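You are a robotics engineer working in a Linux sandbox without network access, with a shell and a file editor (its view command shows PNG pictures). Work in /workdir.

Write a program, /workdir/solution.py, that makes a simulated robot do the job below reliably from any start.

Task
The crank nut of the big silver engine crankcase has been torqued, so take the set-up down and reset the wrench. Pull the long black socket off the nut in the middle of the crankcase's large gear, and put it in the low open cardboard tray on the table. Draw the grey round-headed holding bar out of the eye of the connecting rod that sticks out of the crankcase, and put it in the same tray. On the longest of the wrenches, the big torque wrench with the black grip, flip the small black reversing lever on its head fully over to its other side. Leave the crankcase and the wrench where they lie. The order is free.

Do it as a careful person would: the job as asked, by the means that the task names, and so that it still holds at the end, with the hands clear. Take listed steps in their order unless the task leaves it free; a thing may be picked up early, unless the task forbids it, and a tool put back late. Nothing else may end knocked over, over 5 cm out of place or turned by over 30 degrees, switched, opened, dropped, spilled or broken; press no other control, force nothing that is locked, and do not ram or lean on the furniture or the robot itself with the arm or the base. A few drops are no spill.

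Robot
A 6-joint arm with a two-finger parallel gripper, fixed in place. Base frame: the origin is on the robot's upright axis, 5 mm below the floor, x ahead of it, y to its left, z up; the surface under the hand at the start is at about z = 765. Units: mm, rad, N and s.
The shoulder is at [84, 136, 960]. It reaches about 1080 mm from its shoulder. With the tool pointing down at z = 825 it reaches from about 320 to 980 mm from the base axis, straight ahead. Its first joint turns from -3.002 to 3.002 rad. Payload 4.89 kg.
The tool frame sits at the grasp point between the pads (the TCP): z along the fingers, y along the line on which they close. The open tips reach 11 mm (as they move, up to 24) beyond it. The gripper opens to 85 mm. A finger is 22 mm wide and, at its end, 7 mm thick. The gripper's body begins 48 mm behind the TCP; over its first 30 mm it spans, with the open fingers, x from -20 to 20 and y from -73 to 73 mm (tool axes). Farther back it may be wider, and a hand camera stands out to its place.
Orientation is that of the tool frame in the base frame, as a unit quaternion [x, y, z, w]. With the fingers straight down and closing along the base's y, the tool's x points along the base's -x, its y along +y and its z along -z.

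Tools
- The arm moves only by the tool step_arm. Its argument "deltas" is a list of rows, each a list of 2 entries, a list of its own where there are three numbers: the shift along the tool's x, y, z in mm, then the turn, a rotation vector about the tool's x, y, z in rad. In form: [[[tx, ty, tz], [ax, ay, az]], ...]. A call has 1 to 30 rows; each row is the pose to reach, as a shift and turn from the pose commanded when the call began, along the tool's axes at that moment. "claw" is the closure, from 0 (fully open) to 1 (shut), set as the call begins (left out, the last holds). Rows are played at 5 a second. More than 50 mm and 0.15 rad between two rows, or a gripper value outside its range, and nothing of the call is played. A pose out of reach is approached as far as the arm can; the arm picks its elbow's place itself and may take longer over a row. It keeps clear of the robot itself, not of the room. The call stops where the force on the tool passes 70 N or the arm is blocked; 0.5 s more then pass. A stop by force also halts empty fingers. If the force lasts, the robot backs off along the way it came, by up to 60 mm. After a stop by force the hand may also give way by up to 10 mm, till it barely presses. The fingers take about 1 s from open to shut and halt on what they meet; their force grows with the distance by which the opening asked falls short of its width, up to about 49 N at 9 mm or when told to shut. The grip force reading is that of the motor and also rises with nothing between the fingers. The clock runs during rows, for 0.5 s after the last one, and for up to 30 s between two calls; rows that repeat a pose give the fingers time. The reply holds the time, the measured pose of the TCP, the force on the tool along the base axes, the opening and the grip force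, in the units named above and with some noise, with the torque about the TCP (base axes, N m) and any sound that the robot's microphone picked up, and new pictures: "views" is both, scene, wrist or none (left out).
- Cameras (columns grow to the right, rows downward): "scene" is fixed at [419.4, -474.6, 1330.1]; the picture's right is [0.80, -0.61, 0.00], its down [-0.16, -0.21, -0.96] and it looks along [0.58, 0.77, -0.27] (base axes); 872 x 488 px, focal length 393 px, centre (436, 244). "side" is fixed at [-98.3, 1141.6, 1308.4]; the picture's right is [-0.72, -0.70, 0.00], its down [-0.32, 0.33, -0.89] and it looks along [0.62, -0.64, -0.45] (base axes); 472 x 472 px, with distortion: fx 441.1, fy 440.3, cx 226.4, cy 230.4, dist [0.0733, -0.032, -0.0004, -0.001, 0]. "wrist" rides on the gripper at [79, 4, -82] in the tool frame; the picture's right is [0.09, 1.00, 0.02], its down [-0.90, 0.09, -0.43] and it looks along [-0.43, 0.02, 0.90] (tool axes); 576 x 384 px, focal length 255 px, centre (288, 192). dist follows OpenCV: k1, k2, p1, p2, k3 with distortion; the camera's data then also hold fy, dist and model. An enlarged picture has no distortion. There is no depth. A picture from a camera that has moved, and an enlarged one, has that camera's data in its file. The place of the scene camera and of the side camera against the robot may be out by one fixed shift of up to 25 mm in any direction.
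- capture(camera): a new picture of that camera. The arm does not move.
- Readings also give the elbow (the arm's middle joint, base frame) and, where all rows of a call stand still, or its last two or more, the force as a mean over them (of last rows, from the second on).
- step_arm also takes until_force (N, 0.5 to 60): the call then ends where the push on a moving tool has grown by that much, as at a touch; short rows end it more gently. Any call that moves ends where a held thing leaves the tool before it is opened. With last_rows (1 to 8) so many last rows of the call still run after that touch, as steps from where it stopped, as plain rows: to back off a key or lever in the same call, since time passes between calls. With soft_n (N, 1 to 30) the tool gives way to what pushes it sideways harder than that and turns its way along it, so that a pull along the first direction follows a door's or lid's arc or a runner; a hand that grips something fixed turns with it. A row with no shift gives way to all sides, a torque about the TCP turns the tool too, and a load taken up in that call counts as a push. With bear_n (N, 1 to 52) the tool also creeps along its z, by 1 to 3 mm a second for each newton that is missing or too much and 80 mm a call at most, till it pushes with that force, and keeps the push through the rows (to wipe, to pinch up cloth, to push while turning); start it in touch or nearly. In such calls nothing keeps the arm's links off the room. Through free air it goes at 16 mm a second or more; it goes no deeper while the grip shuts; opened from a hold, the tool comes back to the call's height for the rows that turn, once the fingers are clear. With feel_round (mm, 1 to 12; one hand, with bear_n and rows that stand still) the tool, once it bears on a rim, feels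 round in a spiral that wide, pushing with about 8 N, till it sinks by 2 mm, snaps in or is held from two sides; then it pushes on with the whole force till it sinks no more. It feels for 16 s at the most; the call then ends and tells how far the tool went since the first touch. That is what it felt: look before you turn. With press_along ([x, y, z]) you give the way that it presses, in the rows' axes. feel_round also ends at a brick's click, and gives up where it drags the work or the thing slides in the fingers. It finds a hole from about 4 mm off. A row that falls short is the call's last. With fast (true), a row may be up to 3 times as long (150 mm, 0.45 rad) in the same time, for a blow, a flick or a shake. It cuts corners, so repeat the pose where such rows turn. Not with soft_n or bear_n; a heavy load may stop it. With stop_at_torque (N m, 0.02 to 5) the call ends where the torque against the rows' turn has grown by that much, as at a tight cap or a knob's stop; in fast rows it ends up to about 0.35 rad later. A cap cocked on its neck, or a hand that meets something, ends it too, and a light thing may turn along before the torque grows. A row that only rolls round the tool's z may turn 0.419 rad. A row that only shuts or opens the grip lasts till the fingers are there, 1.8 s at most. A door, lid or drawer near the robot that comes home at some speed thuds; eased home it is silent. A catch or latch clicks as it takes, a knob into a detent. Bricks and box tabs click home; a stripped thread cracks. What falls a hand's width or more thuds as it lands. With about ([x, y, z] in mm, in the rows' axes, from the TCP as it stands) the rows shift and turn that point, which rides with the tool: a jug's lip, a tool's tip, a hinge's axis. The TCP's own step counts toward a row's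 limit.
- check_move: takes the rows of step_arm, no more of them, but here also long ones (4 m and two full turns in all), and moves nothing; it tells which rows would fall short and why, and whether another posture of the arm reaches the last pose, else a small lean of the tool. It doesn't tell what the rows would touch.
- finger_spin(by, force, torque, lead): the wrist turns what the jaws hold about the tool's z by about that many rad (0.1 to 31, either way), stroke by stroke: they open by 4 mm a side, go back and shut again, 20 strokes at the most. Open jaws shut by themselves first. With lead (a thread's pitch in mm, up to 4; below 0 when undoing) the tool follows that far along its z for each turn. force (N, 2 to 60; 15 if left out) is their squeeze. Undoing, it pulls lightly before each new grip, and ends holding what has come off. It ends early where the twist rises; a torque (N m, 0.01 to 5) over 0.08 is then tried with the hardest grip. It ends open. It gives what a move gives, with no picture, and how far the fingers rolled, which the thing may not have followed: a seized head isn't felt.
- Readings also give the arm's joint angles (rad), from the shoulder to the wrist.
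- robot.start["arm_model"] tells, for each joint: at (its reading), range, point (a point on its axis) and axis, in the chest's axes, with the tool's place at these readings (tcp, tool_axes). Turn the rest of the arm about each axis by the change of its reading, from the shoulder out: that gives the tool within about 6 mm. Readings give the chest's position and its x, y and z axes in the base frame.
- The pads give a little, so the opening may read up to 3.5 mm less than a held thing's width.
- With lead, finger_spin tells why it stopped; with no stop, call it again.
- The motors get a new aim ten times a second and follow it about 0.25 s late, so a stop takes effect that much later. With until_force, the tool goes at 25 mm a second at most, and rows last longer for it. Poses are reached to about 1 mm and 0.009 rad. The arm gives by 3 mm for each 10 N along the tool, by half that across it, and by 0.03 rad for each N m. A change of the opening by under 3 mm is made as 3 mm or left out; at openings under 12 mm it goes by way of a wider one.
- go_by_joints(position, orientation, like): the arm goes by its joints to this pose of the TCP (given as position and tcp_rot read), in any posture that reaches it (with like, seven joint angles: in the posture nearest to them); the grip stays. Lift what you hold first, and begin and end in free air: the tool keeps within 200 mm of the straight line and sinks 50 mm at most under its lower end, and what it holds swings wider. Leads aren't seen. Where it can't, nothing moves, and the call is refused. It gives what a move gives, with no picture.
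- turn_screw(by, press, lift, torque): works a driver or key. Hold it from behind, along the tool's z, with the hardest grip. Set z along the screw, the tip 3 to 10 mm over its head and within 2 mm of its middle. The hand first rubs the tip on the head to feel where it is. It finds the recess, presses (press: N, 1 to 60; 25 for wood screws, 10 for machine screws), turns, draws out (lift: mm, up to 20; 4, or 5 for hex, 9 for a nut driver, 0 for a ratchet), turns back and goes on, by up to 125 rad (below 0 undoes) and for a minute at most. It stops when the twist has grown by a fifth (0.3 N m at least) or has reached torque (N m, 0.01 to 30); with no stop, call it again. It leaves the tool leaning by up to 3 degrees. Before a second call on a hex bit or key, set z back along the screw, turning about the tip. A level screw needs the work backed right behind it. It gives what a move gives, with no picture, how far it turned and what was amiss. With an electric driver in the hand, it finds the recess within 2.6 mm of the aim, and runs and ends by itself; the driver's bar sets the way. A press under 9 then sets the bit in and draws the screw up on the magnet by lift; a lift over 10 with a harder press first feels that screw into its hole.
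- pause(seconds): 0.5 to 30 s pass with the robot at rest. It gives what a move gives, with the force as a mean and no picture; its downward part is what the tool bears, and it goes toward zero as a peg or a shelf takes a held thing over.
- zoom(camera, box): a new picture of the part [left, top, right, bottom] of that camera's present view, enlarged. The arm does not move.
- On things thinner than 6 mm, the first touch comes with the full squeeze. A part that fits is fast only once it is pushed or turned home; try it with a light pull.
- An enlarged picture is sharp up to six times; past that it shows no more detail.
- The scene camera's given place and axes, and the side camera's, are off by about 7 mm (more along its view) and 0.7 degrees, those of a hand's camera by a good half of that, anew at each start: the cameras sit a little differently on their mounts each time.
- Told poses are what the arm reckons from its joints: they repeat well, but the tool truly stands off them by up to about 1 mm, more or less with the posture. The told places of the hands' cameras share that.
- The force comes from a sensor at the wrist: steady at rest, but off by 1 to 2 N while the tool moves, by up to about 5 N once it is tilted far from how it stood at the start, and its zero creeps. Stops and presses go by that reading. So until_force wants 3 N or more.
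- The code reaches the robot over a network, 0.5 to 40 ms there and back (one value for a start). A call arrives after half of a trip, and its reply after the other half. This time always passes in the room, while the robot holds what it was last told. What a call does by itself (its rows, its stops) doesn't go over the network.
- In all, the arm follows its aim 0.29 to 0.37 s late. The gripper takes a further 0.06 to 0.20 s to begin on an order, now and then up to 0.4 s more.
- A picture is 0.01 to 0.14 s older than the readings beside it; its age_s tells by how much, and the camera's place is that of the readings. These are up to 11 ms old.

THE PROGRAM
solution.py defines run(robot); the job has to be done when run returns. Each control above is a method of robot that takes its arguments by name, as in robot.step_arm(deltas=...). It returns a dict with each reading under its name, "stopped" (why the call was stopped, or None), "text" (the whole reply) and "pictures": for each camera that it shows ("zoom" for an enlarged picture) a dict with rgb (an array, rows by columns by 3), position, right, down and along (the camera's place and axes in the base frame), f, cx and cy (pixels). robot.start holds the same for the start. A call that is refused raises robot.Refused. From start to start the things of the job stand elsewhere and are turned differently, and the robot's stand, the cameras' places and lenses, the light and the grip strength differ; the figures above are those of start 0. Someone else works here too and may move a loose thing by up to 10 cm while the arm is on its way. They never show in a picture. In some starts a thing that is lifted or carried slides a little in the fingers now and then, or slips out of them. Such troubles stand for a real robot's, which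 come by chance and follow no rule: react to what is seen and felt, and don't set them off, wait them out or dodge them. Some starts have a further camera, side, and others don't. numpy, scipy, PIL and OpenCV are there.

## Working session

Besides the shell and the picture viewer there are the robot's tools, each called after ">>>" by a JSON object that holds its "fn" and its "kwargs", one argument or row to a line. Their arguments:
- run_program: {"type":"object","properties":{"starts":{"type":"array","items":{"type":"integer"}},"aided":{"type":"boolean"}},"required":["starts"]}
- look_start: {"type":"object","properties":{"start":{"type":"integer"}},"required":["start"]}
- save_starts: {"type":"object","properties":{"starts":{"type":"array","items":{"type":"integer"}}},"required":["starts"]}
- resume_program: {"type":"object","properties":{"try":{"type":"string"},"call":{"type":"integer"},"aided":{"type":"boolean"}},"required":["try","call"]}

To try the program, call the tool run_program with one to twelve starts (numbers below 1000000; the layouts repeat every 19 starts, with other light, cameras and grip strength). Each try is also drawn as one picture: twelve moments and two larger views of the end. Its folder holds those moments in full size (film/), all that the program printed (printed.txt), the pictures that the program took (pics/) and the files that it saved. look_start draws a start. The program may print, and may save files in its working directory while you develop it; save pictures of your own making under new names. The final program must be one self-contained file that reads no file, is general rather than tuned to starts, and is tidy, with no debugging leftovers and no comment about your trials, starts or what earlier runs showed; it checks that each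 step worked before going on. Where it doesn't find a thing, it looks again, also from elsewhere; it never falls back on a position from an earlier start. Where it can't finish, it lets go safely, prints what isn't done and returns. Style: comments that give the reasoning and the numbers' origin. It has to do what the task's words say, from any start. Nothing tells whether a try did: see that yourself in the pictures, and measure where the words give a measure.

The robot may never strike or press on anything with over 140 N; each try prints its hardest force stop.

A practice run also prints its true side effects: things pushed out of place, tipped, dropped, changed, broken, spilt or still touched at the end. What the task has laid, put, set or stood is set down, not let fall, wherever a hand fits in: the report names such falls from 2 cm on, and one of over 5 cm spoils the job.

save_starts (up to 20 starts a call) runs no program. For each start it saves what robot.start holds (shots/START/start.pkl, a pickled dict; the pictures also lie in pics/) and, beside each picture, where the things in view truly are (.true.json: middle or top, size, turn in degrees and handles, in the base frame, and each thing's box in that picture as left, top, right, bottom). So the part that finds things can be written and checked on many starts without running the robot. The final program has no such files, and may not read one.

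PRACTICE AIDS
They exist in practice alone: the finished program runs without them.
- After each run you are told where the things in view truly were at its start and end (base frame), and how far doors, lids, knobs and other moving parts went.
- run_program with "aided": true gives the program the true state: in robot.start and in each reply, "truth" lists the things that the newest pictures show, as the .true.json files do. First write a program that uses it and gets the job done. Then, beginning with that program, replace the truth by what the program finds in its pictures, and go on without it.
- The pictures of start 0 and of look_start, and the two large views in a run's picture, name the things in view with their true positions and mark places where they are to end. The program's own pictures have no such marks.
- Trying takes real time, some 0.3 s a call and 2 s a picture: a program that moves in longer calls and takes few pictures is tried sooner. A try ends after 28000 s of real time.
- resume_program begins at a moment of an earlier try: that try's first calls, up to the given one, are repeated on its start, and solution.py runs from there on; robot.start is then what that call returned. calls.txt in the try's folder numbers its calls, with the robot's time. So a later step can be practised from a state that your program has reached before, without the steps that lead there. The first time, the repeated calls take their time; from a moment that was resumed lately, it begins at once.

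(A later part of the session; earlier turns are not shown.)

```bash
cd /workdir && cat src/b_parts.py
```

```text
# --------------------------------------------------------------------------------- the parts
# All sizes are the parts' own, in their own frames, measured in straightened close pictures.

# Crankcase. Its origin is where the crank's axis (z) meets the gasket face; y runs along the
# casting's long arm. Lying on its back, it holds that face at this slope and height.
CASE_SLOPE = turn([0, -0.464, 0])
CASE_HEIGHT = 156.5
BOLT_HOLES = np.array([(-102.6, -15.7, 0.0), (-76.4, -71.7, -0.4), (52.4, -48.4, 0.8),
                       (59.5, 14.1, -0.7), (62.1, 74.9, 0.6), (12.2, 63.3, 0.2),
                       (-51.7, 57.3, -0.2), (-107.4, 76.8, 0.6), (-109.8, 45.2, 0.7)])
BOLT_HOLE = Edges(ring(2.4, 16))
ALL_BOLT_HOLES = Edges(joined(*[ring(2.4, 8, hole) for hole in BOLT_HOLES]))


def crankcase_sketch():
    """A bright gasket line round a dark gear and a black socket, and the bright long arm."""
    gasket, out = outline(flat([(-113, 40), (-107, 0), (-87, -62), (-72, -80), (-50, -72),
                                (-30, -65), (30, -56), (53, -48), (59, 14), (71, 34), (71, 60),
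                                (60, 74), (35, 73), (10, 61), (-60, 54), (-106, 61)]), 14)
    patches = [(gasket, 1), (gasket - 10 * out, 0.35), ((gasket + 14 * out)[gasket[:, 0] < -70], 0.3),
               (circle(44, 14), 0.4), (circle(28, 6), 0.4), (np.outer(range(0, 90, 12), UP), 0),
               (flat([(-57, -43), (-75, -30), (-70, -10), (66, -25), (70, 0)]), 0.8),
               (grid((-65, -15), range(100, 300, 35), -40), 0.85),
               (grid((-125, 50), range(120, 260, 35), -40), 0.35)]
    return Sketch(BLUE, *[(points @ CASE_SLOPE.T, shade) for points, shade in patches])


CRANKCASE = crankcase_sketch()

# Socket: 78 long and 33 to 36 thick; its top is a dark disc with a black square hole.
SOCKET_LENGTH, SOCKET_WIDTH = 78, 35
SOCKET_SEAT = np.array([-2.0, 0.0, 87.0])           # its top while on the nut, crankcase frame
SOCKET_TOP = AllOf(Edges(ring(16.5, 32)), Sketch(GREY, (circle(4, 8), 0), (circle(12, 12), 1)))

# Holding bar: 117 long, with a head 40 across and 21 thick that has a 12 mm hole in a recess.
BAR_HEAD_WIDTH = 21
BAR_SEAT = np.array([5.5, -93.5, 12.9])             # its head while in the rod's eye, crankcase frame
BAR_AXIS = unit([-4.6, 1.2, 38])                    # the eye's axis
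BAR_FACING = unit([0.06, -1, -0.04])                # the normal of the head's flat side
BAR_HOLE = Edges(ring(6, 20, (0, 0, 9)))

# A way of resting on a level surface: how the part then looks from above, how high over the
# surface that look is drawn, how wide the part is at its origin and from where to where x it reaches.
Rest = namedtuple("Rest", "look height width span")
Sighting = namedtuple("Sighting", "rest pose picture")


def lying(height, width, *profile):
    """A steel part on its side; the profile lists its (x, half width) from end to end."""
    corners = np.vstack([flat(profile) * [1, -1, 1], flat(profile)[::-1]])
    points, out = outline(corners, 12)
    look = AllOf(Sketch(BROWN, (points - 3 * out, 0), (points + 5 * out, 1)),
                 Edges(outline(corners, 6), False))
    return Rest(look, height, width, (profile[0][0], profile[-1][0]))


SOCKET, BAR = "socket", "holding bar"
STANDING = Rest(AllOf(Edges(ring(16.5, 32), False), SOCKET_TOP.parts[1]), SOCKET_LENGTH, SOCKET_WIDTH, (-17, 17))
SHANK = (-14, 9), (15, 9), (16, 7), (62, 6.5)       # x counts from the middle of the bar's shoulder
RESTS = {SOCKET: [STANDING, lying(17, SOCKET_WIDTH, (-39, 16.5), (39, 16.5))],
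         BAR: [lying(15, 18, (-54, 8), (-44, 11), (-24, 11), *SHANK),
               lying(10, 18, (-54, 5), (-48, 14), (-39, 19.5), (-29, 19.5), (-20, 14), *SHANK)]}

# Tray: origin on the table under its middle. Its size varies by a few percent.
TRAY_HALF, TRAY_RIM, TRAY_FLOOR = np.array([88.5, 108.5]), 50, 4


def tray_sides(z, spacing):
    corners = flat(TRAY_HALF * [(-1, -1), (1, -1), (1, 1), (-1, 1), (-1, -1)], z)
    return [outline(corners[i:i + 2], spacing, closed=False) for i in range(4)]


def tray_shift(a, b):
    """About how far the tray's walls lie apart in two poses."""
    return distance(a[:2], b[:2]) + TRAY_HALF[0] * abs(wrap(a[3] - b[3], np.pi))


def tray_edges(spacing):
    """Rim and foot of each wall. A lit wall can be lighter than the table, but the floor is dark."""
    walls = []
    for rim, foot in zip(tray_sides(TRAY_RIM, spacing), tray_sides(TRAY_FLOOR, 2 * spacing)):
        points, normals = joined(rim, (foot[0] - foot[1], foot[1]))
        walls.append(Edges((points, normals), points[:, 2] < TRAY_RIM, RED))
    return AllOf(*walls)


TRAY = AllOf(*[Sketch(RED, (rim - 45 * out, 0), (rim - 12 * out, 0.2), (rim + 12 * out, 1),
                      (rim + 35 * out, 1)) for rim, out in tray_sides(TRAY_RIM, 36)])
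TRAY_EDGES_ROUGH, TRAY_EDGES = tray_edges(25), tray_edges(10)

# Big torque wrench: 484 long, twice as much as any other. In the overview its origin is the
# middle of the shaft and x runs towards the head: a dark shaft and a thicker black grip.
WRENCH_HEIGHT = 14
WRENCH_TO_LEVER = np.array([200.0, 0.0, 10.0])
SHAFT, HANDLE, BEHIND = range(-130, 141, 30), (-225, -190, -157), (-275, -250)
WRENCH = AllOf(
    *[Sketch(BROWN, (grid([*SHAFT, 170, 200, 225], [5 * side]), 0), (grid(SHAFT, [22 * side]), 1),
             (grid(HANDLE, [9 * side]), 0), (grid(HANDLE, [29 * side]), 1), (grid(BEHIND, [8 * side]), 1))
      for side in (-1, 1)],
    Sketch(RED, (grid(HANDLE, (-8, 8)), 0), (grid(HANDLE, (-30, 30)), 1), (grid(BEHIND, (-8, 8)), 1),
           (grid((-135, -90), (-1, 1)), 1)))

# Its head: origin on the face at the lever's pivot, x towards the square drive.
HEAD_RIM = outline(np.vstack([(-14, -12.7, 0),
                              [(24.5, 0, 0) + 23.4 * heading(a) for a in np.linspace(-1.85, 1.85, 12)],
                              (-14, 12.7, 0)]), 6, closed=False)
SCREWS = (10, 13, 0), (10, -13, 0)
HEAD_ROUGH = AllOf(
    Sketch(GREY, (circle(4, 8, (25, 0, 12)), 0), (circle(15, 10, (25, 0, 0)), 1)),
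    Sketch(GREY, (grid((-1, -3), (-1, 1)), 0), (flat([(6, -4), (6, 4), (0, -9), (0, 9)]), 1)),
    Edges(joined(*[ring(2.9, 6, screw) for screw in SCREWS])))
HEAD = AllOf(*[Edges(ring(2.9, 12, screw)) for screw in SCREWS], Edges(HEAD_RIM, False),
             Edges(outline(flat([(18.7, -6.3), (31.3, -6.3), (31.3, 6.3), (18.7, 6.3)], 14), 3.15), False))

# The lever: x from its pivot to its tip. Its stops are 25 degrees to either side of the shaft.
LEVER = Edges(outline(flat([(-2.5, -2), (4, -3.7), (16, -1.9), (16, 1.9), (4, 3.7), (-2.5, 2)], 3.5), 1.5))
LEVER_STOP = np.radians(25)
```

```bash
cd /workdir && cat src/c_arm.py
```

```text
# ----------------------------------------------------------------------------------- the arm

FULL_OPENING = 85
EMPTY = 8        # jaws that close further hold neither part: the bar's tip is 14 thick


def fingertip(opening):
    """How far the tips reach beyond the TCP: they swing on an arc, from 11 mm open to 24 mm shut."""
    return 24 - 13 * (opening / FULL_OPENING) ** 2


class Kinematics:
    """The arm's own model, to tell what is in reach and to swing round the base in an arc."""

    def __init__(self, start):
        model = start["arm_model"]
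        chest, axes = np.array(start["chest position"]), np.array(start["chest axes"]).T
        self.used = [i for i, axis in enumerate(model["axis"]) if np.any(axis)]
        self.at = np.array(model["at"])[self.used]
        self.limits = np.array(model["range"])[self.used]
        self.points = chest + np.array(model["point"])[self.used] @ axes.T
        self.axes = unit(np.array(model["axis"])[self.used] @ axes.T)
        self.tcp = chest + axes @ model["tcp"]
        self.tool = turn(turn_of(axes @ np.array(model["tool_axes"]).T))
        self.base = self.points[0] * [1, 1, 0]

    def bearing(self, point):
        return np.arctan2(point[1] - self.base[1], point[0] - self.base[0])

    def forward(self, joints):
        """The TCP, the tool's axes, and a point on and the direction of each joint's axis."""
        rotation, shift, points, axes = np.eye(3), np.zeros(3), [], []
        for point, axis, step in zip(self.points, self.axes, turn(self.axes * (joints - self.at)[:, None])):
            points.append(rotation @ point + shift)
            axes.append(rotation @ axis)
            rotation, shift = rotation @ step, shift + rotation @ (point - step @ point)
        return rotation @ self.tcp + shift, rotation @ self.tool, np.array(points), np.array(axes)

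    def solve(self, tcp, tool):
        """Joint angles for a pose, well off a stretched elbow or wrist; None if there are none."""
        joints = self.at.copy()
        joints[0] += wrap(self.bearing(tcp) - self.bearing(self.tcp))
        rest = self.forward(joints)[1].T @ tool
        joints[5] += np.arctan2(rest[1, 0] - rest[0, 1], rest[0, 0] + rest[1, 1])
        for _ in range(40):
            at, axes_now, points, axes = self.forward(joints)
            miss = np.r_[(tcp - at) / 300, turn_of(tool @ axes_now.T)]   # 300 mm weigh as one radian
            if np.abs(miss).max() < 1e-4:
                joints[5] = wrap(joints[5])
                free = np.all((joints > self.limits[:, 0] + 0.03) & (joints < self.limits[:, 1] - 0.03))
                return joints if free and joints[2] > 0.25 and 0.3 < joints[4] < 2.84 else None
            slopes = np.vstack([np.cross(axes, at - points).T / 300, axes.T])
            step = np.linalg.solve(slopes.T @ slopes + 1e-3 * np.eye(6), slopes.T @ miss)
            joints += step * min(1.0, 0.4 / np.abs(step).max())
        return None


class Arm:
    """Moves to poses of the base frame, grips, and takes pictures."""

    def __init__(self, robot):
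        self.robot = robot
        self.model = Kinematics(robot.start)
        self.note(robot.start)
        self.holding = False
        self.mount = np.zeros(6)
        self.lens = Picture(robot.start["pictures"]["wrist"], self.tcp, self.tool, self.opening, self.mount)
        self.lens = self.lens.in_frame(self.tcp, self.tool)

    def note(self, reading):
        self.reading = reading
        self.tcp = np.array(reading["position"])
        self.tool = Rotation.from_quat(reading["tcp_rot"]).as_matrix()
        self.opening = reading["gripper_width"]

    def outward(self, point):
        return heading(self.model.bearing(point))

    def reaches(self, tcp, tool):
        return self.model.solve(tcp, tool) is not None

    def play(self, poses, **options):
        """Go through the poses. True if a touch that was asked for ended the move."""
        for first in range(0, len(poses), 30):
            rows = [[((tcp - self.tcp) @ self.tool).tolist(), turn_of(self.tool.T @ tool).tolist()]
                    for tcp, tool in poses[first:first + 30]]
            self.note(self.robot.step_arm(deltas=rows, **options))
            stopped = self.reading["stopped"]
            if self.holding and self.opening < EMPTY:
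                raise Setback("the part has slipped out of the fingers")
            if stopped and "asked" in stopped:
                return True
            if stopped:
                raise Setback(f"the arm was stopped: {stopped}")
            if distance(self.tcp, poses[first + len(rows) - 1][0]) > 10:
                raise Setback("the arm fell short of a pose")
        return False

    def line(self, tcp, tool=None, step=30, **options):
        """Go straight to a pose, so many mm a row."""
        swing = np.zeros(3) if tool is None else turn_of(self.tool.T @ tool)
        rows = int(max(distance(tcp, self.tcp) / step, distance(swing, 0) / 0.1)) + 1
        shares = np.minimum(1, np.arange(1, rows + 2) / rows)
        return self.play([(self.tcp + (tcp - self.tcp) * s, self.tool @ turn(swing * s)) for s in shares],
                         **options)

    def travel(self, tcp, tool):
        """Go to a pose with all joints turning evenly, which never winds the wrist into its stop."""
        goal = self.model.solve(tcp, tool)
        if goal is None:
            raise Setback("a pose is out of reach")
        now = np.array(self.reading["joint angles"])[self.model.used]
        shares = np.linspace(0, 1, 41)
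        way = [self.model.forward(now + (goal - now) * s) for s in shares]
        # Rows of 38 mm or 0.11 rad leave a margin to the limits of 50 mm and 0.15 rad.
        rows = np.cumsum([0] + [max(distance(a[0], b[0]) / 38, distance(turn_of(a[1].T @ b[1]), 0) / 0.11)
                                for a, b in zip(way, way[1:])])
        poses = []
        for s in np.interp(np.linspace(0, rows[-1], int(rows[-1]) + 2)[1:], rows, shares):
            at, axes = self.model.forward(now + (goal - now) * s)[:2]
            poses.append((at + (self.tcp - way[0][0]) * (1 - s), axes))
        self.play(poses + [(tcp, tool)] * 2)

    def grip(self, opening):
        """Drive the jaws to this opening; five rows give them the second they need."""
        self.play([(self.tcp, self.tool)] * 5, claw=1 - opening / FULL_OPENING)

    def release(self, opening):
        self.holding = False
        self.grip(opening)

    def settle(self):
        """Stand still until the jaws tell whether they still hold something."""
        self.note(self.robot.pause(seconds=1.5))
        self.holding = self.holding and self.opening >= EMPTY

    def aim(self, target, range_, along, *downs, lift=0.0):
        """Bring the camera to look at a point, with one of the directions downs pointing down the picture.

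        The point then lies by the angle lift over the picture's middle. Where the view is out of
        reach, the camera looks more and more from the robot's side. False if that does not help.
        """
        for lean in np.arange(0, 0.8, 0.08):
            for down in downs:
                sight = frame(unit(along) + self.outward(target) * lean, np.cross(down, along))
                tool = sight @ turn([-lift, 0, 0]) @ self.lens.axes.T
                tcp = target - sight[:, 2] * range_ - tool @ self.lens.eye
                if self.reaches(tcp, tool):
                    dbg('aim lean', lean, down)  #DBG
                    self.travel(tcp, tool)
                    return True
        return False

    def picture(self, target=None, radius=None):
        """The whole view, or an enlarged one of so many mm round a point."""
        if target is None:
            data = self.robot.capture(camera="wrist")["pictures"]["wrist"]
        else:
            size = np.array(self.lens.hidden.shape[::-1])
            point = (target - self.tcp) @ self.tool
            depth = (point - self.lens.eye) @ self.lens.axes[:, 2]
            half = size / 2 * np.clip(2 * radius * self.lens.f / depth / size[1], 1 / 6, 1)
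            middle = np.clip(self.lens.pixels(point), half, size - half)
            box = [int(edge) for edge in np.r_[middle - half, middle + half]]
            data = self.robot.zoom(camera="wrist", box=box)["pictures"]["zoom"]
        return Picture(data, self.tcp, self.tool, self.opening, self.mount)
```

```bash
cd /workdir && cat src/d_bench.py
```

```text
# ----------------------------------------------------------------------------------- finding

CLEAR = 340      # TCP height over the table at which a hanging bar clears the tallest bottles (225)


class Bench:
    """Finds the things on the table and keeps what is known of them."""

    def __init__(self, arm):
        self.arm = arm
        self.table = 765.0                  # the stated height, until the crankcase is measured
        self.origin = self.axes = None      # the crankcase's frame
        self.seated = {}                    # the socket's top and the bar's head, if seen in their seats
        self.tray = self.tray_picture = None
        self.head = self.head_picture = self.lever = None
        self.overviews = []                 # the first ones, against which a fallen part stands out

    def overhead(self, point, tool):
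        """The place at carrying height over a point, or as near to it as the arm reaches."""
        tcp = np.r_[point[:2], max(point[2], self.table + CLEAR)]
        for _ in range(20):
            if self.arm.reaches(tcp + self.arm.outward(tcp) * 10, tool):
                break
            tcp -= self.arm.outward(tcp) * 15
        return tcp

    def rise(self):
        """Back the hand out along its fingers and up, to where it can swing freely."""
        arm = self.arm
        if arm.tcp[2] < self.table + CLEAR - 60:
            arm.line(arm.tcp - arm.tool[:, 2] * 60)
            arm.line(self.overhead(arm.tcp, arm.tool))

    def go_over(self, tcp, tool):
        """Go to a pose by way of the carrying height."""
        self.rise()
        self.arm.travel(self.overhead(tcp, tool), tool)
        self.arm.line(tcp, tool)

    def look_down(self, point):
        """Look straight down. The more the hand is rolled round, the nearer its wrist stays to the robot."""
        self.rise()
        bearing = self.arm.model.bearing(point)
        return self.arm.aim(point, 390, -UP, *[heading(bearing + roll) for roll in (1.6, 2.0, 2.4, 2.8)])

    def search(self, name, pattern, height, step, yaws, least, confirm):
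        """Take overviews further and further to both sides, until confirm accepts a likely pose."""
        arm = self.arm
        self.rise()
        first = arm.model.bearing(arm.tcp if self.origin is None else self.origin)
        for reach, swing in [(r, s) for r in (790, 640) for s in (0, 0.4, -0.4, -0.8, 0.8, 1.2, -1.2)]:
            out = heading(first + swing)
            TAG[0] = 'overview'  #DBG
            middle = arm.model.base + out * reach + UP * self.table
            if not arm.aim(middle, 740, out * 0.58 - UP, out):
                continue
            picture = arm.picture()
            if self.tray is None:
                self.overviews.insert(0, (middle, picture))
            places = lattice(arm.model.base + UP * (self.table + height), 1080, step)
            fits = [pattern.fit([picture], pose, (6, 6, 0, 0.06), 2.5)
                    for pose in pattern.scan(picture, places, yaws, 5, keep=4)]
            dbg(name, 'swing', swing, sorted(fits, key=lambda fit: -fit[0])[:2])  #DBG
            score, pose = best_of(fits)
            if score > least and confirm(pose):
                return
        raise Setback(f"the {name} is nowhere to be seen")

    def find_crankcase(self):
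        # The sketch rates the crankcase over 0.6, other things under 0.55.
        self.search("crankcase", CRANKCASE, CASE_HEIGHT, 12, np.arange(36) * TAU / 36, 0.55,
                    self.measure_crankcase)

    def sight_holes(self, picture):
        """{index: pixel} of the bolt holes, which may together be off by 12 mm and 4 degrees."""
        view = picture.in_frame(self.origin, self.axes)
        sightings = {}
        for pose in ALL_BOLT_HOLES.scan(view, lattice(np.zeros(3), 12, 1), np.arange(-5, 6) * 0.015, 1.2):
            pose = ALL_BOLT_HOLES.fit([view], pose, (0.7, 0.7, 4, 0.007), 1)[1]
            for i, hole in enumerate(placed(BOLT_HOLES, pose)[0]):
                score, at = BOLT_HOLE.fit([view], np.r_[hole, 0], (0.7, 0.7, 0, 0), 0.7)
                if score > 0.55:
                    sightings[i] = view.pixels(at[:3])
        return sightings

    def measure_crankcase(self, pose):
        """Measure the crankcase from four sides, and the socket and the bar on it."""
        arm = self.arm
        known = self.origin, self.axes, arm.mount
        self.origin, self.axes = pose[:3], turn(UP * pose[3]) @ CASE_SLOPE
        views = []
        # Rolling and tilting the camera between views separates its own error from the part's
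        # place. The last view faces the flat side of the bar's head. Directions: crankcase frame.
        for along, down in (((0, 0, -1), (1, 0.5, 0)), ((0, -0.25, -1), (0.5, -1, 0)),
                            ((-0.1, 0.4, -1), (-0.5, 1, 0)), ((-0.1, 0.9, -1), (1, 0.5, 0))):
            middle = self.origin + self.axes @ (-15, -10, 0)
            TAG[0] = 'case'  #DBG
            if not arm.aim(middle, 320, self.axes @ along, self.axes @ down):
                continue
            picture = arm.picture(middle, 120)
            if not views:
                pose = CRANKCASE.fit([picture], pose, (8, 8, 8, 0.06), 2)[1]
                self.origin, self.axes = pose[:3], turn(UP * pose[3]) @ CASE_SLOPE
            views.append((picture, self.sight_holes(picture)))
            dbg('holes', sorted(views[-1][1]))  #DBG
            if len(views[0][1]) < 5:
                break
            misfit = self.adjust(views)
            dbg('adjust', misfit, self.origin, arm.mount * [1, 1, 1, 1e3, 1e3, 1e3], turn_of(self.axes) * 1e3)  #DBG
        if sum(len(holes) >= 4 for _, holes in views) < 3 or misfit > 0.8:
            self.origin, self.axes, arm.mount = known
            return False
        self.table = self.origin[2] - CASE_HEIGHT
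        self.see_seats([picture.in_frame(self.origin, self.axes) for picture, _ in views])
        return True

    def adjust(self, views):
        """Fit the crankcase's frame and the camera's mount to the sightings; gives the misfit in pixels."""
        def misses(x):
            axes = self.axes @ turn(x[3:6])
            holes = self.origin + x[:3] + BOLT_HOLES @ axes.T
            # Each term is in units of its usual error: the mount's 3 mm and 5 mrad, the slope's
            # 10 mrad and a sighting's 0.3 pixels.
            terms = [x[6:9] / 3, x[9:] / 0.005, (axes[2] - CASE_SLOPE[2]) / 0.01]
            for picture, sightings in views:
                picture.correct(x[6:])
                terms += [(picture.pixels(holes[i]) - pixel) / 0.3 for i, pixel in sightings.items()]
            return np.concatenate(terms)

        x = least_squares(misses, np.zeros(12), x_scale="jac", loss="soft_l1", f_scale=2).x
        misfit = 0.3 * np.median(np.abs(misses(x)[9:]))
        self.origin, self.axes, self.arm.mount = self.origin + x[:3], self.axes @ turn(x[3:6]), x[6:]
        return misfit

    def see_seats(self, views):
        """Note the socket's top and the bar's head, as far as they show in their seats."""
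        self.seated = {}
        score, top = SOCKET_TOP.fit(views, np.r_[SOCKET_SEAT, 0], (3, 3, 6, 0), 0.7)
        dbg('socket top', score, top)  #DBG
        if score > 0.4:
            self.seated[SOCKET] = top[:3]
        side = frame(BAR_FACING, BAR_AXIS)
        score, hole = BAR_HOLE.fit([views[-1].in_frame(BAR_SEAT, side)], np.zeros(4), (4, 4, 0, 0), 0.7)
        dbg('bar hole', score, hole)  #DBG
        if score > 0.5:
            self.seated[BAR] = BAR_SEAT + side @ hole[:3]

    def check_crankcase(self):
        """From where the hand is, make sure that the crankcase still lies as it was measured."""
        TAG[0] = 'check_case'  #DBG
        view = self.arm.picture(self.origin, 130).in_frame(self.origin, self.axes)
        score, shift = ALL_BOLT_HOLES.fit([view], np.zeros(4), (0.5, 0.5, 0, 0), 0.8)
        dbg('check case', score, shift)  #DBG
        # The socket and the fingers hide up to half of the holes.
        if score < 0.25 or distance(shift[:2], 0) > 3:
            raise Setback("the crankcase has been moved")

    def find_tray(self):
        """Look at the tray where it was, since it may have been moved, or else search for it."""
        if self.tray is None or not self.measure_tray(self.tray):
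            self.search("tray", TRAY, 0, 15, np.arange(15) * np.pi / 15, 0.53, self.measure_tray)

    def fit_tray(self, picture, near):
        """(score, pose) of the tray within 120 mm of a place. Other things score under 0.3."""
        places = lattice(np.r_[near[:2], self.table], 120, 5)
        poses = TRAY_EDGES_ROUGH.scan(picture, places, np.arange(45) * np.pi / 45, 2.5, keep=5, apart=12)
        fits = [TRAY_EDGES.fit([picture], np.r_[rough, 1], (3, 3, 0, 0.03, 0.02), 1) for rough in poses]
        dbg(TAG[0], *best_of(fit for fit in fits if abs(fit[1][4] - 1) < 0.09))  #DBG
        return best_of(fit for fit in fits if abs(fit[1][4] - 1) < 0.09)

    def measure_tray(self, pose):
        arm = self.arm
        self.rise()
        for _ in range(3):
            middle, out = np.r_[pose[:2], self.table], arm.outward(pose)
            # In the picture's upper half the tray is clear of the fingers and of what they hold.
            TAG[0] = 'tray'  #DBG
            if not arm.aim(middle + UP * TRAY_RIM, 460, out * 0.3 - UP, out, lift=0.27):
                return False
            picture = arm.picture(middle, 170)
            score, pose = self.fit_tray(picture, middle)
            if score > 0.3 and distance(pose[:3], middle) < 40:
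                self.tray, self.tray_picture = pose, picture
                return True
            if score < 0.2 or distance(pose[:3], middle) < 40:
                return False
        return False

    def tray_stayed(self):
        """Measure the tray anew, if possible from where the hand is; True if it stands as before."""
        before = self.tray
        TAG[0] = 'check_tray'  #DBG
        score, pose = self.fit_tray(self.arm.picture(), before)
        if score < 0.2 or tray_shift(before, pose) > 15:
            self.find_tray()
        return tray_shift(before, self.tray) < 10

    def tray_room(self, points):
        """How far inside the tray's walls these points lie."""
        local = (points - self.tray[:3]) @ turn(UP * self.tray[3])
        return (TRAY_HALF * self.tray[4] - np.abs(local[..., :2])).min(axis=-1)

    def spot(self, part, picture, places):
        """The part, if it rests on one of these points of a surface; else None."""
        fits = []
        for rest in RESTS[part]:
            yaws = np.arange(1 if rest is STANDING else 40) * TAU / 40
            for rough in rest.look.scan(picture, places + UP * rest.height, yaws, 2, keep=2, apart=15):
                score, pose = rest.look.fit([picture], rough, (1.5, 1.5, 0, 0.05), 1)
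                fits.append((score, Sighting(rest, pose, picture)))
        dbg('spot', part, [(s, RESTS[part].index(f.rest), f.pose) for s, f in sorted(fits, key=lambda fit: -fit[0])[:2]])  #DBG
        score, sighting = best_of(fits)
        return sighting if score > 0.57 else None

    def in_tray(self, part):
        """The part, if the last picture of the tray shows it in there."""
        places = lattice(self.tray[:3] + UP * TRAY_FLOOR, 140, 4)
        return self.spot(part, self.tray_picture, places[self.tray_room(places) > 8])

    def changes(self):
        """Retake the first overviews, and give the places on the table that look different now."""
        steps = np.arange(-600, 601, 4)
        for middle, before in self.overviews[:3]:
            self.rise()
            self.arm.travel(before.tcp, before.tool)
            before.correct(self.arm.mount)
            TAG[0] = 'changes'  #DBG
            now, table = self.arm.picture(), (middle + grid(steps, steps)).reshape(len(steps), -1, 3)
            change = np.stack([now.read(table, colour, 4) - before.read(table, colour, 4)
                               for colour in (RED, BROWN)], axis=-1)
            changed = np.nan_to_num(distance(change, np.nanmedian(change, axis=(0, 1)))) > 0.45
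            count, labels = cv2.connectedComponents(changed.astype(np.uint8))
            patches = sorted((table[labels == k] for k in range(1, count)), key=len, reverse=True)
            dbg('patches', [(len(p), p.mean(axis=0)) for p in patches[:6]])  #DBG
            # Either part covers some 120 of these points.
            yield from (np.r_[patch.mean(axis=0)[:2], self.table] for patch in patches[:4] if len(patch) > 30)

    def find_fallen(self, part):
        """Look for a part that has slipped out. Only what is new counts, so no look-alike is taken."""
        tried = []
        for place in self.changes():
            if all(distance(place, other) > 30 for other in tried) and self.look_down(place):
                tried.append(place)
                TAG[0] = 'fallen'  #DBG
                sighting = self.spot(part, self.arm.picture(place, 120), lattice(place, 70, 4))
                if sighting:
                    return sighting
        return None

    def find_head(self):
        """Look at the wrench's head where it was, or else search for the wrench; sets the lever's angle."""
        if self.head is None or not self.measure_head(self.head):
            self.search("big torque wrench", WRENCH, WRENCH_HEIGHT, 10, np.arange(90) * TAU / 90, 0.6,
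                        lambda pose: self.measure_head(np.r_[placed([WRENCH_TO_LEVER], pose)[0, 0], pose[3]]))

    def measure_head(self, pose):
        """From straight above the polished face is bright, and its height does not shift its place."""
        TAG[0] = 'head'  #DBG
        middle = pose[:3] + heading(pose[3]) * 12
        if not self.look_down(middle):
            return False
        picture = self.arm.picture(middle, 70)
        poses = HEAD_ROUGH.scan(picture, lattice(pose[:3], 60, 1.5), pose[3] + np.arange(-4, 5) * 0.08,
                                1.2, keep=3, apart=5)
        score, head = best_of(HEAD.fit([picture], rough, (0.8, 0.8, 0, 0.04), 0.5) for rough in poses)
        dbg('head', score, head)  #DBG
        if score < 0.45:
            return False
        angles = head[3] + np.pi + np.radians(np.arange(-35, 36))
        score, lever = best_of(LEVER.fit([picture], rough, (0.3, 0.3, 0, 0.03), 0.4)
                               for rough in LEVER.scan(picture, head[None, :3], angles, 0.5))
        if score < 0.4:
            return False
        self.head, self.lever, self.head_picture = head, wrap(lever[3] - head[3] - np.pi), picture
        dbg('lever', score, np.degrees(self.lever))  #DBG
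        return True
```

```bash
cd /workdir && cat src/e_job.py
```

```text
# ----------------------------------------------------------------------------------- the job

LEAN = 0.26      # the fingers point this much away from the robot, which adds 60 mm to its reach
BAR_REACH = 105  # from the TCP to the bar's tip, when it is held by its head

# How to take a part, and what follows for putting it down: it then hangs so far under the TCP,
# and comes to rest over this span ahead of it. tip_first: it has to be laid over after it touches.
Grasp = namedtuple("Grasp", "tcp tool width way_out hang span tip_first")


def leaning(ahead, up=UP, lean=LEAN):
    """The tool pointing down and a little ahead, closing sideways, with the camera behind it."""
    return frame(ahead * np.tan(lean) - up, -ahead)


class Job:
    """The three steps. Each can be begun anew after a setback, and returns once it is seen to be done."""

    def __init__(self, robot):
        self.arm = Arm(robot)
        self.bench = Bench(self.arm)
        self.seats_known = False
        self.grasp = None           # of the part that was taken last
        self.taken = set()          # the parts that have been in the hand
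        self.stowed = {}            # sightings of those that lie in the tray
        self.ahead = None           # the tray's axis along which parts are laid
        self.lever_goal = None

    def stow(self, part):
        """Bring a part into the tray, from wherever it is."""
        if not self.arm.holding:
            grasp = self.locate(part)
            if grasp is None:
                return
            self.take(part, grasp)
        for _ in range(4):
            spot, tool = self.choose_spot()
            # From 70 mm short of the tray's middle and 230 mm up, the camera sees all four walls.
            short = 70 + (spot - self.bench.tray[:3]) @ self.ahead
            self.bench.go_over(spot - self.ahead * short + UP * 230, tool)
            if self.bench.tray_stayed():
                break
        self.put_down(spot, tool, slack=35)
        self.look_into_tray()
        if part not in self.stowed:
            raise Setback(f"the {part} does not show in the tray")

    def look_into_tray(self):
        self.bench.find_tray()
        sightings = {part: self.bench.in_tray(part) for part in self.taken}
        self.stowed = {part: sighting for part, sighting in sightings.items() if sighting}

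    def locate(self, part):
        """Find a part, bring the hand over it and give the grasp; None if it lies in the tray already."""
        bench = self.bench
        if not self.seats_known:
            bench.find_crankcase()
            self.seats_known = True
            self.look_into_tray()
        if part in self.stowed:
            return None
        sighting = bench.find_fallen(part) if part not in bench.seated and self.taken else None
        # A part that shows nowhere is felt for in its seat, where it may just have turned.
        return self.over_fallen(sighting) if sighting else self.over_seat(part)

    def over_seat(self, part):
        bench = self.bench
        if part == SOCKET:
            # The pads then cover the socket's upper half.
            uphill, _, axis = bench.axes.T
            tcp = bench.origin + bench.axes @ bench.seated.get(part, SOCKET_SEAT) - axis * 18
            grasp = Grasp(tcp, leaning(uphill, axis), SOCKET_WIDTH, axis, SOCKET_LENGTH - 18, (-17, 17), False)
        else:
            # From straight above, flat on the head's sides, with the tips short of the rod.
            facing = bench.axes @ BAR_FACING
            down = frame(facing, -UP)[:, 0]
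            tcp = bench.origin + bench.axes @ bench.seated.get(part, BAR_SEAT) - down * 12
            grasp = Grasp(tcp, frame(down, np.cross(down, facing)), BAR_HEAD_WIDTH, bench.axes @ BAR_AXIS,
                          85, (-48, 78), True)
        bench.go_over(grasp.tcp - grasp.tool[:, 2] * 95, grasp.tool)
        bench.check_crankcase()
        return grasp

    def over_fallen(self, sighting):
        """A second picture, from over the part, tells how high it lies and that it is still there."""
        arm, (rest, pose, picture) = self.arm, sighting
        out = arm.outward(pose)
        sense = 1 if heading(pose[3]) @ out > 0 else -1
        tool = leaning(out if rest is STANDING else heading(pose[3]) * sense)
        self.bench.go_over(pose[:3] - tool[:, 2] * 130, tool)
        TAG[0] = 'fallen_near'  #DBG
        score, pose = rest.look.fit([picture, arm.picture(pose[:3], 90)], pose, (1, 1, 4, 0.02), 1)
        dbg('fallen near', score, pose - sighting.pose)  #DBG
        if score < 0.45:
            raise Setback("the fallen part has moved")
        if rest is STANDING:
            return Grasp(pose[:3] - UP * 18, tool, rest.width, UP, SOCKET_LENGTH - 18, rest.span, False)
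        # The fingertips end 5 mm under the part's axis.
        tcp = pose[:3] - tool[:, 2] * (fingertip(rest.width) - 5)
        span = np.sort(np.multiply(rest.span, sense)) + 5
        return Grasp(tcp, tool, rest.width, UP, tcp[2] - pose[2] + rest.height, span, False)

    def take(self, part, grasp):
        arm = self.arm
        arm.line(grasp.tcp - grasp.tool[:, 2] * 90, grasp.tool)
        arm.grip(grasp.width + 20)
        arm.line(grasp.tcp, grasp.tool, step=5, until_force=8)
        if distance(arm.tcp, grasp.tcp) > 5:
            raise Setback(f"the hand met something on its way to the {part}")
        arm.grip(0)
        self.taken.add(part)
        if abs(arm.opening - grasp.width) > 4:
            arm.grip(grasp.width + 20)
            raise Setback(f"the fingers missed the {part}")
        self.grasp, arm.holding = grasp, True
        # A tight fit takes up to 49 N. Both parts are free after 60 mm.
        if arm.line(arm.tcp + grasp.way_out * 60, step=5, until_force=55):
            arm.release(grasp.width + 20)
            raise Setback(f"the {part} is stuck")
        arm.line(arm.tcp + grasp.way_out * 80)

    def choose_spot(self):
        """Where on the tray's floor, and with the tool how, to put down the part in the hand."""
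        arm, bench, grasp = self.arm, self.bench, self.grasp
        middle = bench.tray[:3] + UP * TRAY_FLOOR
        wish = arm.outward(middle) if self.ahead is None else self.ahead
        self.ahead = ahead = max((heading(bench.tray[3] + k * TAU / 4) for k in range(4)), key=lambda d: d @ wish)
        side = np.cross(UP, ahead)
        # The tray may jut over the table's edge, so the first part goes to the crankcase's side.
        # A standing socket goes ahead, where the hand that lays the bar does not come.
        first = side * np.sign(side @ (bench.origin - middle)) * 42 + ahead * (25 if np.ptp(grasp.span) < 40 else 0)
        centres = middle + grid(range(-66, 67, 6), range(-66, 67, 6)) @ np.array([ahead, side, UP])
        prints = centres[:, None] + np.outer(np.linspace(-0.5, 0.5, 7) * np.ptp(grasp.span), ahead)
        # The opening fingers take 42 mm to either side, and their linkage 55 more than the other part's 17.
        cramped = np.maximum(15 - bench.tray_room(prints).min(axis=1), 42 - bench.tray_room(centres)).clip(0) * 2
        for other in self.stowed.values():
            points = placed(grid(np.linspace(*other.rest.span, 7), [0]), other.pose)[0]
            cramped += (72 - distance(prints[:, :, None, :2], points[:, :2]).min(axis=(1, 2))).clip(0)
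        cost = 5 * cramped + distance(centres, middle + (0 if self.stowed else first))
        for centre in centres[np.argsort(cost)]:
            spot = centre - ahead * np.mean(grasp.span)
            # Leaning 0.1 further, a socket still rights itself.
            for tool in (leaning(ahead), turn(np.cross(arm.outward(spot), UP) * 0.1) @ leaning(ahead)):
                if arm.reaches(spot + UP * (grasp.hang + 70), tool):
                    dbg('spot at', (centre - middle) @ ahead, (centre - middle) @ side, cost.min())  #DBG
                    return spot, tool
        raise Setback("the tray is out of reach")

    def put_down(self, spot, tool, slack):
        """Lower the part until it touches, and let go unless that is more than slack mm too high."""
        arm, grasp = self.arm, self.grasp
        # Feeling begins high enough for a part that has slid down in the fingers, or meets the rim.
        arm.line(spot + UP * (grasp.hang + 70), tool)
        touched = arm.line(spot + UP * 10, tool, step=3.7, until_force=3.5)
        dbg('H', arm.tcp[2] - spot[2], grasp.hang)  #DBG
        if not touched or arm.tcp[2] - spot[2] > grasp.hang + slack:
            raise Setback("the part did not come down on the tray's floor")
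        if grasp.tip_first:
            # In a light grip the bar swivels between the pads while its head is lowered round its tip.
            arm.grip(BAR_HEAD_WIDTH - 2)
            slope = np.arccos(np.clip((arm.tcp[2] - spot[2] - 15) / BAR_REACH, 0, 1))
            arc = [BAR_REACH * (UP * np.cos(a) - self.ahead * np.sin(a)) for a in np.linspace(slope, 1.65, 26)]
            if not arm.play([(arm.tcp + point - arc[0], tool) for point in arc[1:]], until_force=16):
                raise Setback("the bar's head did not come down")
            dbg('H', arm.tcp[2] - spot[2])  #DBG
        arm.release(max(40, grasp.width + 13))

    def flip_lever(self):
        """Pinch the lever at its pivot and roll it over to its other stop."""
        arm, bench = self.arm, self.bench
        bench.rise()
        arm.grip(FULL_OPENING)
        bench.find_head()
        if self.lever_goal is None:
            self.lever_goal = -np.copysign(LEVER_STOP, bench.lever)
        along = heading(bench.head[3] + np.pi + bench.lever)
        tool = frame(-UP, along)
        # 3 mm from the pivot the lever is widest, and the fingers clear the square drive.
        bench.go_over(bench.head[:3] + along * 3 + UP * 110, tool)
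        TAG[0] = 'head_near'  #DBG
        picture = arm.picture(bench.head[:3], 45)
        head = HEAD.fit([picture, bench.head_picture], bench.head, (0.5, 0.5, 1.5, 0.01), 0.5)[1]
        dbg('near', HEAD.score([picture], head, 0.5)[0], head - bench.head)  #DBG
        if HEAD.score([picture], head, 0.5)[0] < 0.3:
            raise Setback("the wrench has been moved")
        pivot = head[:3]
        arm.grip(16)
        on_face = pivot + along * 3 + UP * fingertip(16)
        arm.line(on_face + UP * 20, tool)
        touched = arm.line(on_face - UP * 8, tool, step=1.5, until_force=4)
        dbg('H', arm.tcp[2] - on_face[2])  #DBG
        if not touched or arm.tcp[2] > on_face[2] + 8:
            raise Setback("the fingers did not come down on the wrench's head")
        arm.line(arm.tcp + UP * 1.2, tool)
        arm.grip(4)
        if not 5 < arm.opening < 10:
            arm.grip(16)
            raise Setback("the fingers missed the lever")
        # Turning 2.5 degrees too far takes up the give of pads and arm, so the lever meets its stop.
        swing = self.lever_goal + np.copysign(np.radians(2.5), self.lever_goal) - bench.lever
        turns = [turn(UP * angle) for angle in np.linspace(0, swing, 30)[1:]]
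        arm.play([(pivot + t @ (arm.tcp - pivot), t @ arm.tool) for t in turns], stop_at_torque=1.2)
        arm.grip(16)
        bench.rise()
        arm.grip(FULL_OPENING)
        bench.find_head()
        # Pictures give the lever's angle to within 2 degrees.
        if abs(bench.lever - self.lever_goal) > np.radians(3):
            raise Setback("the lever is not at its stop")

    def collect(self):
        """After a setback: come to rest, get clear, and trust nothing that was seen before."""
        self.seats_known = False
        self.arm.settle()
        self.bench.rise()
        self.arm.grip(0 if self.arm.holding else FULL_OPENING)

    def let_go(self):
        """Set a part that is still in the hand down where the tray was seen last."""
        if self.arm.holding:
            spot, tool = self.choose_spot()
            self.bench.go_over(spot + UP * (self.grasp.hang + 70), tool)
            self.put_down(spot, tool, slack=70)
        self.bench.rise()

    def attempt(self, step, *arguments):
        """Try a step up to five times; True if it worked."""
        for number in range(5):
            try:
                if number:
                    self.collect()
                step(*arguments)
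                return True
            except (Setback, self.arm.robot.Refused) as trouble:
                print(f"Setback: {trouble}.")
        return False


def run(robot):
    job = Job(robot)
    for part in (SOCKET, BAR):
        if not job.arm.holding and not job.attempt(job.stow, part):
            job.attempt(job.let_go)
    undone = [f"the {part} is not seen in the tray" for part in (SOCKET, BAR) if part not in job.stowed]
    if job.arm.holding or not job.attempt(job.flip_lever):
        job.attempt(job.let_go)
        undone.append("the reversing lever is not seen at its other stop")
    print("Not done: " + "; ".join(undone) + "." if undone else "Done: socket and bar are in the tray, the lever is over.")
```

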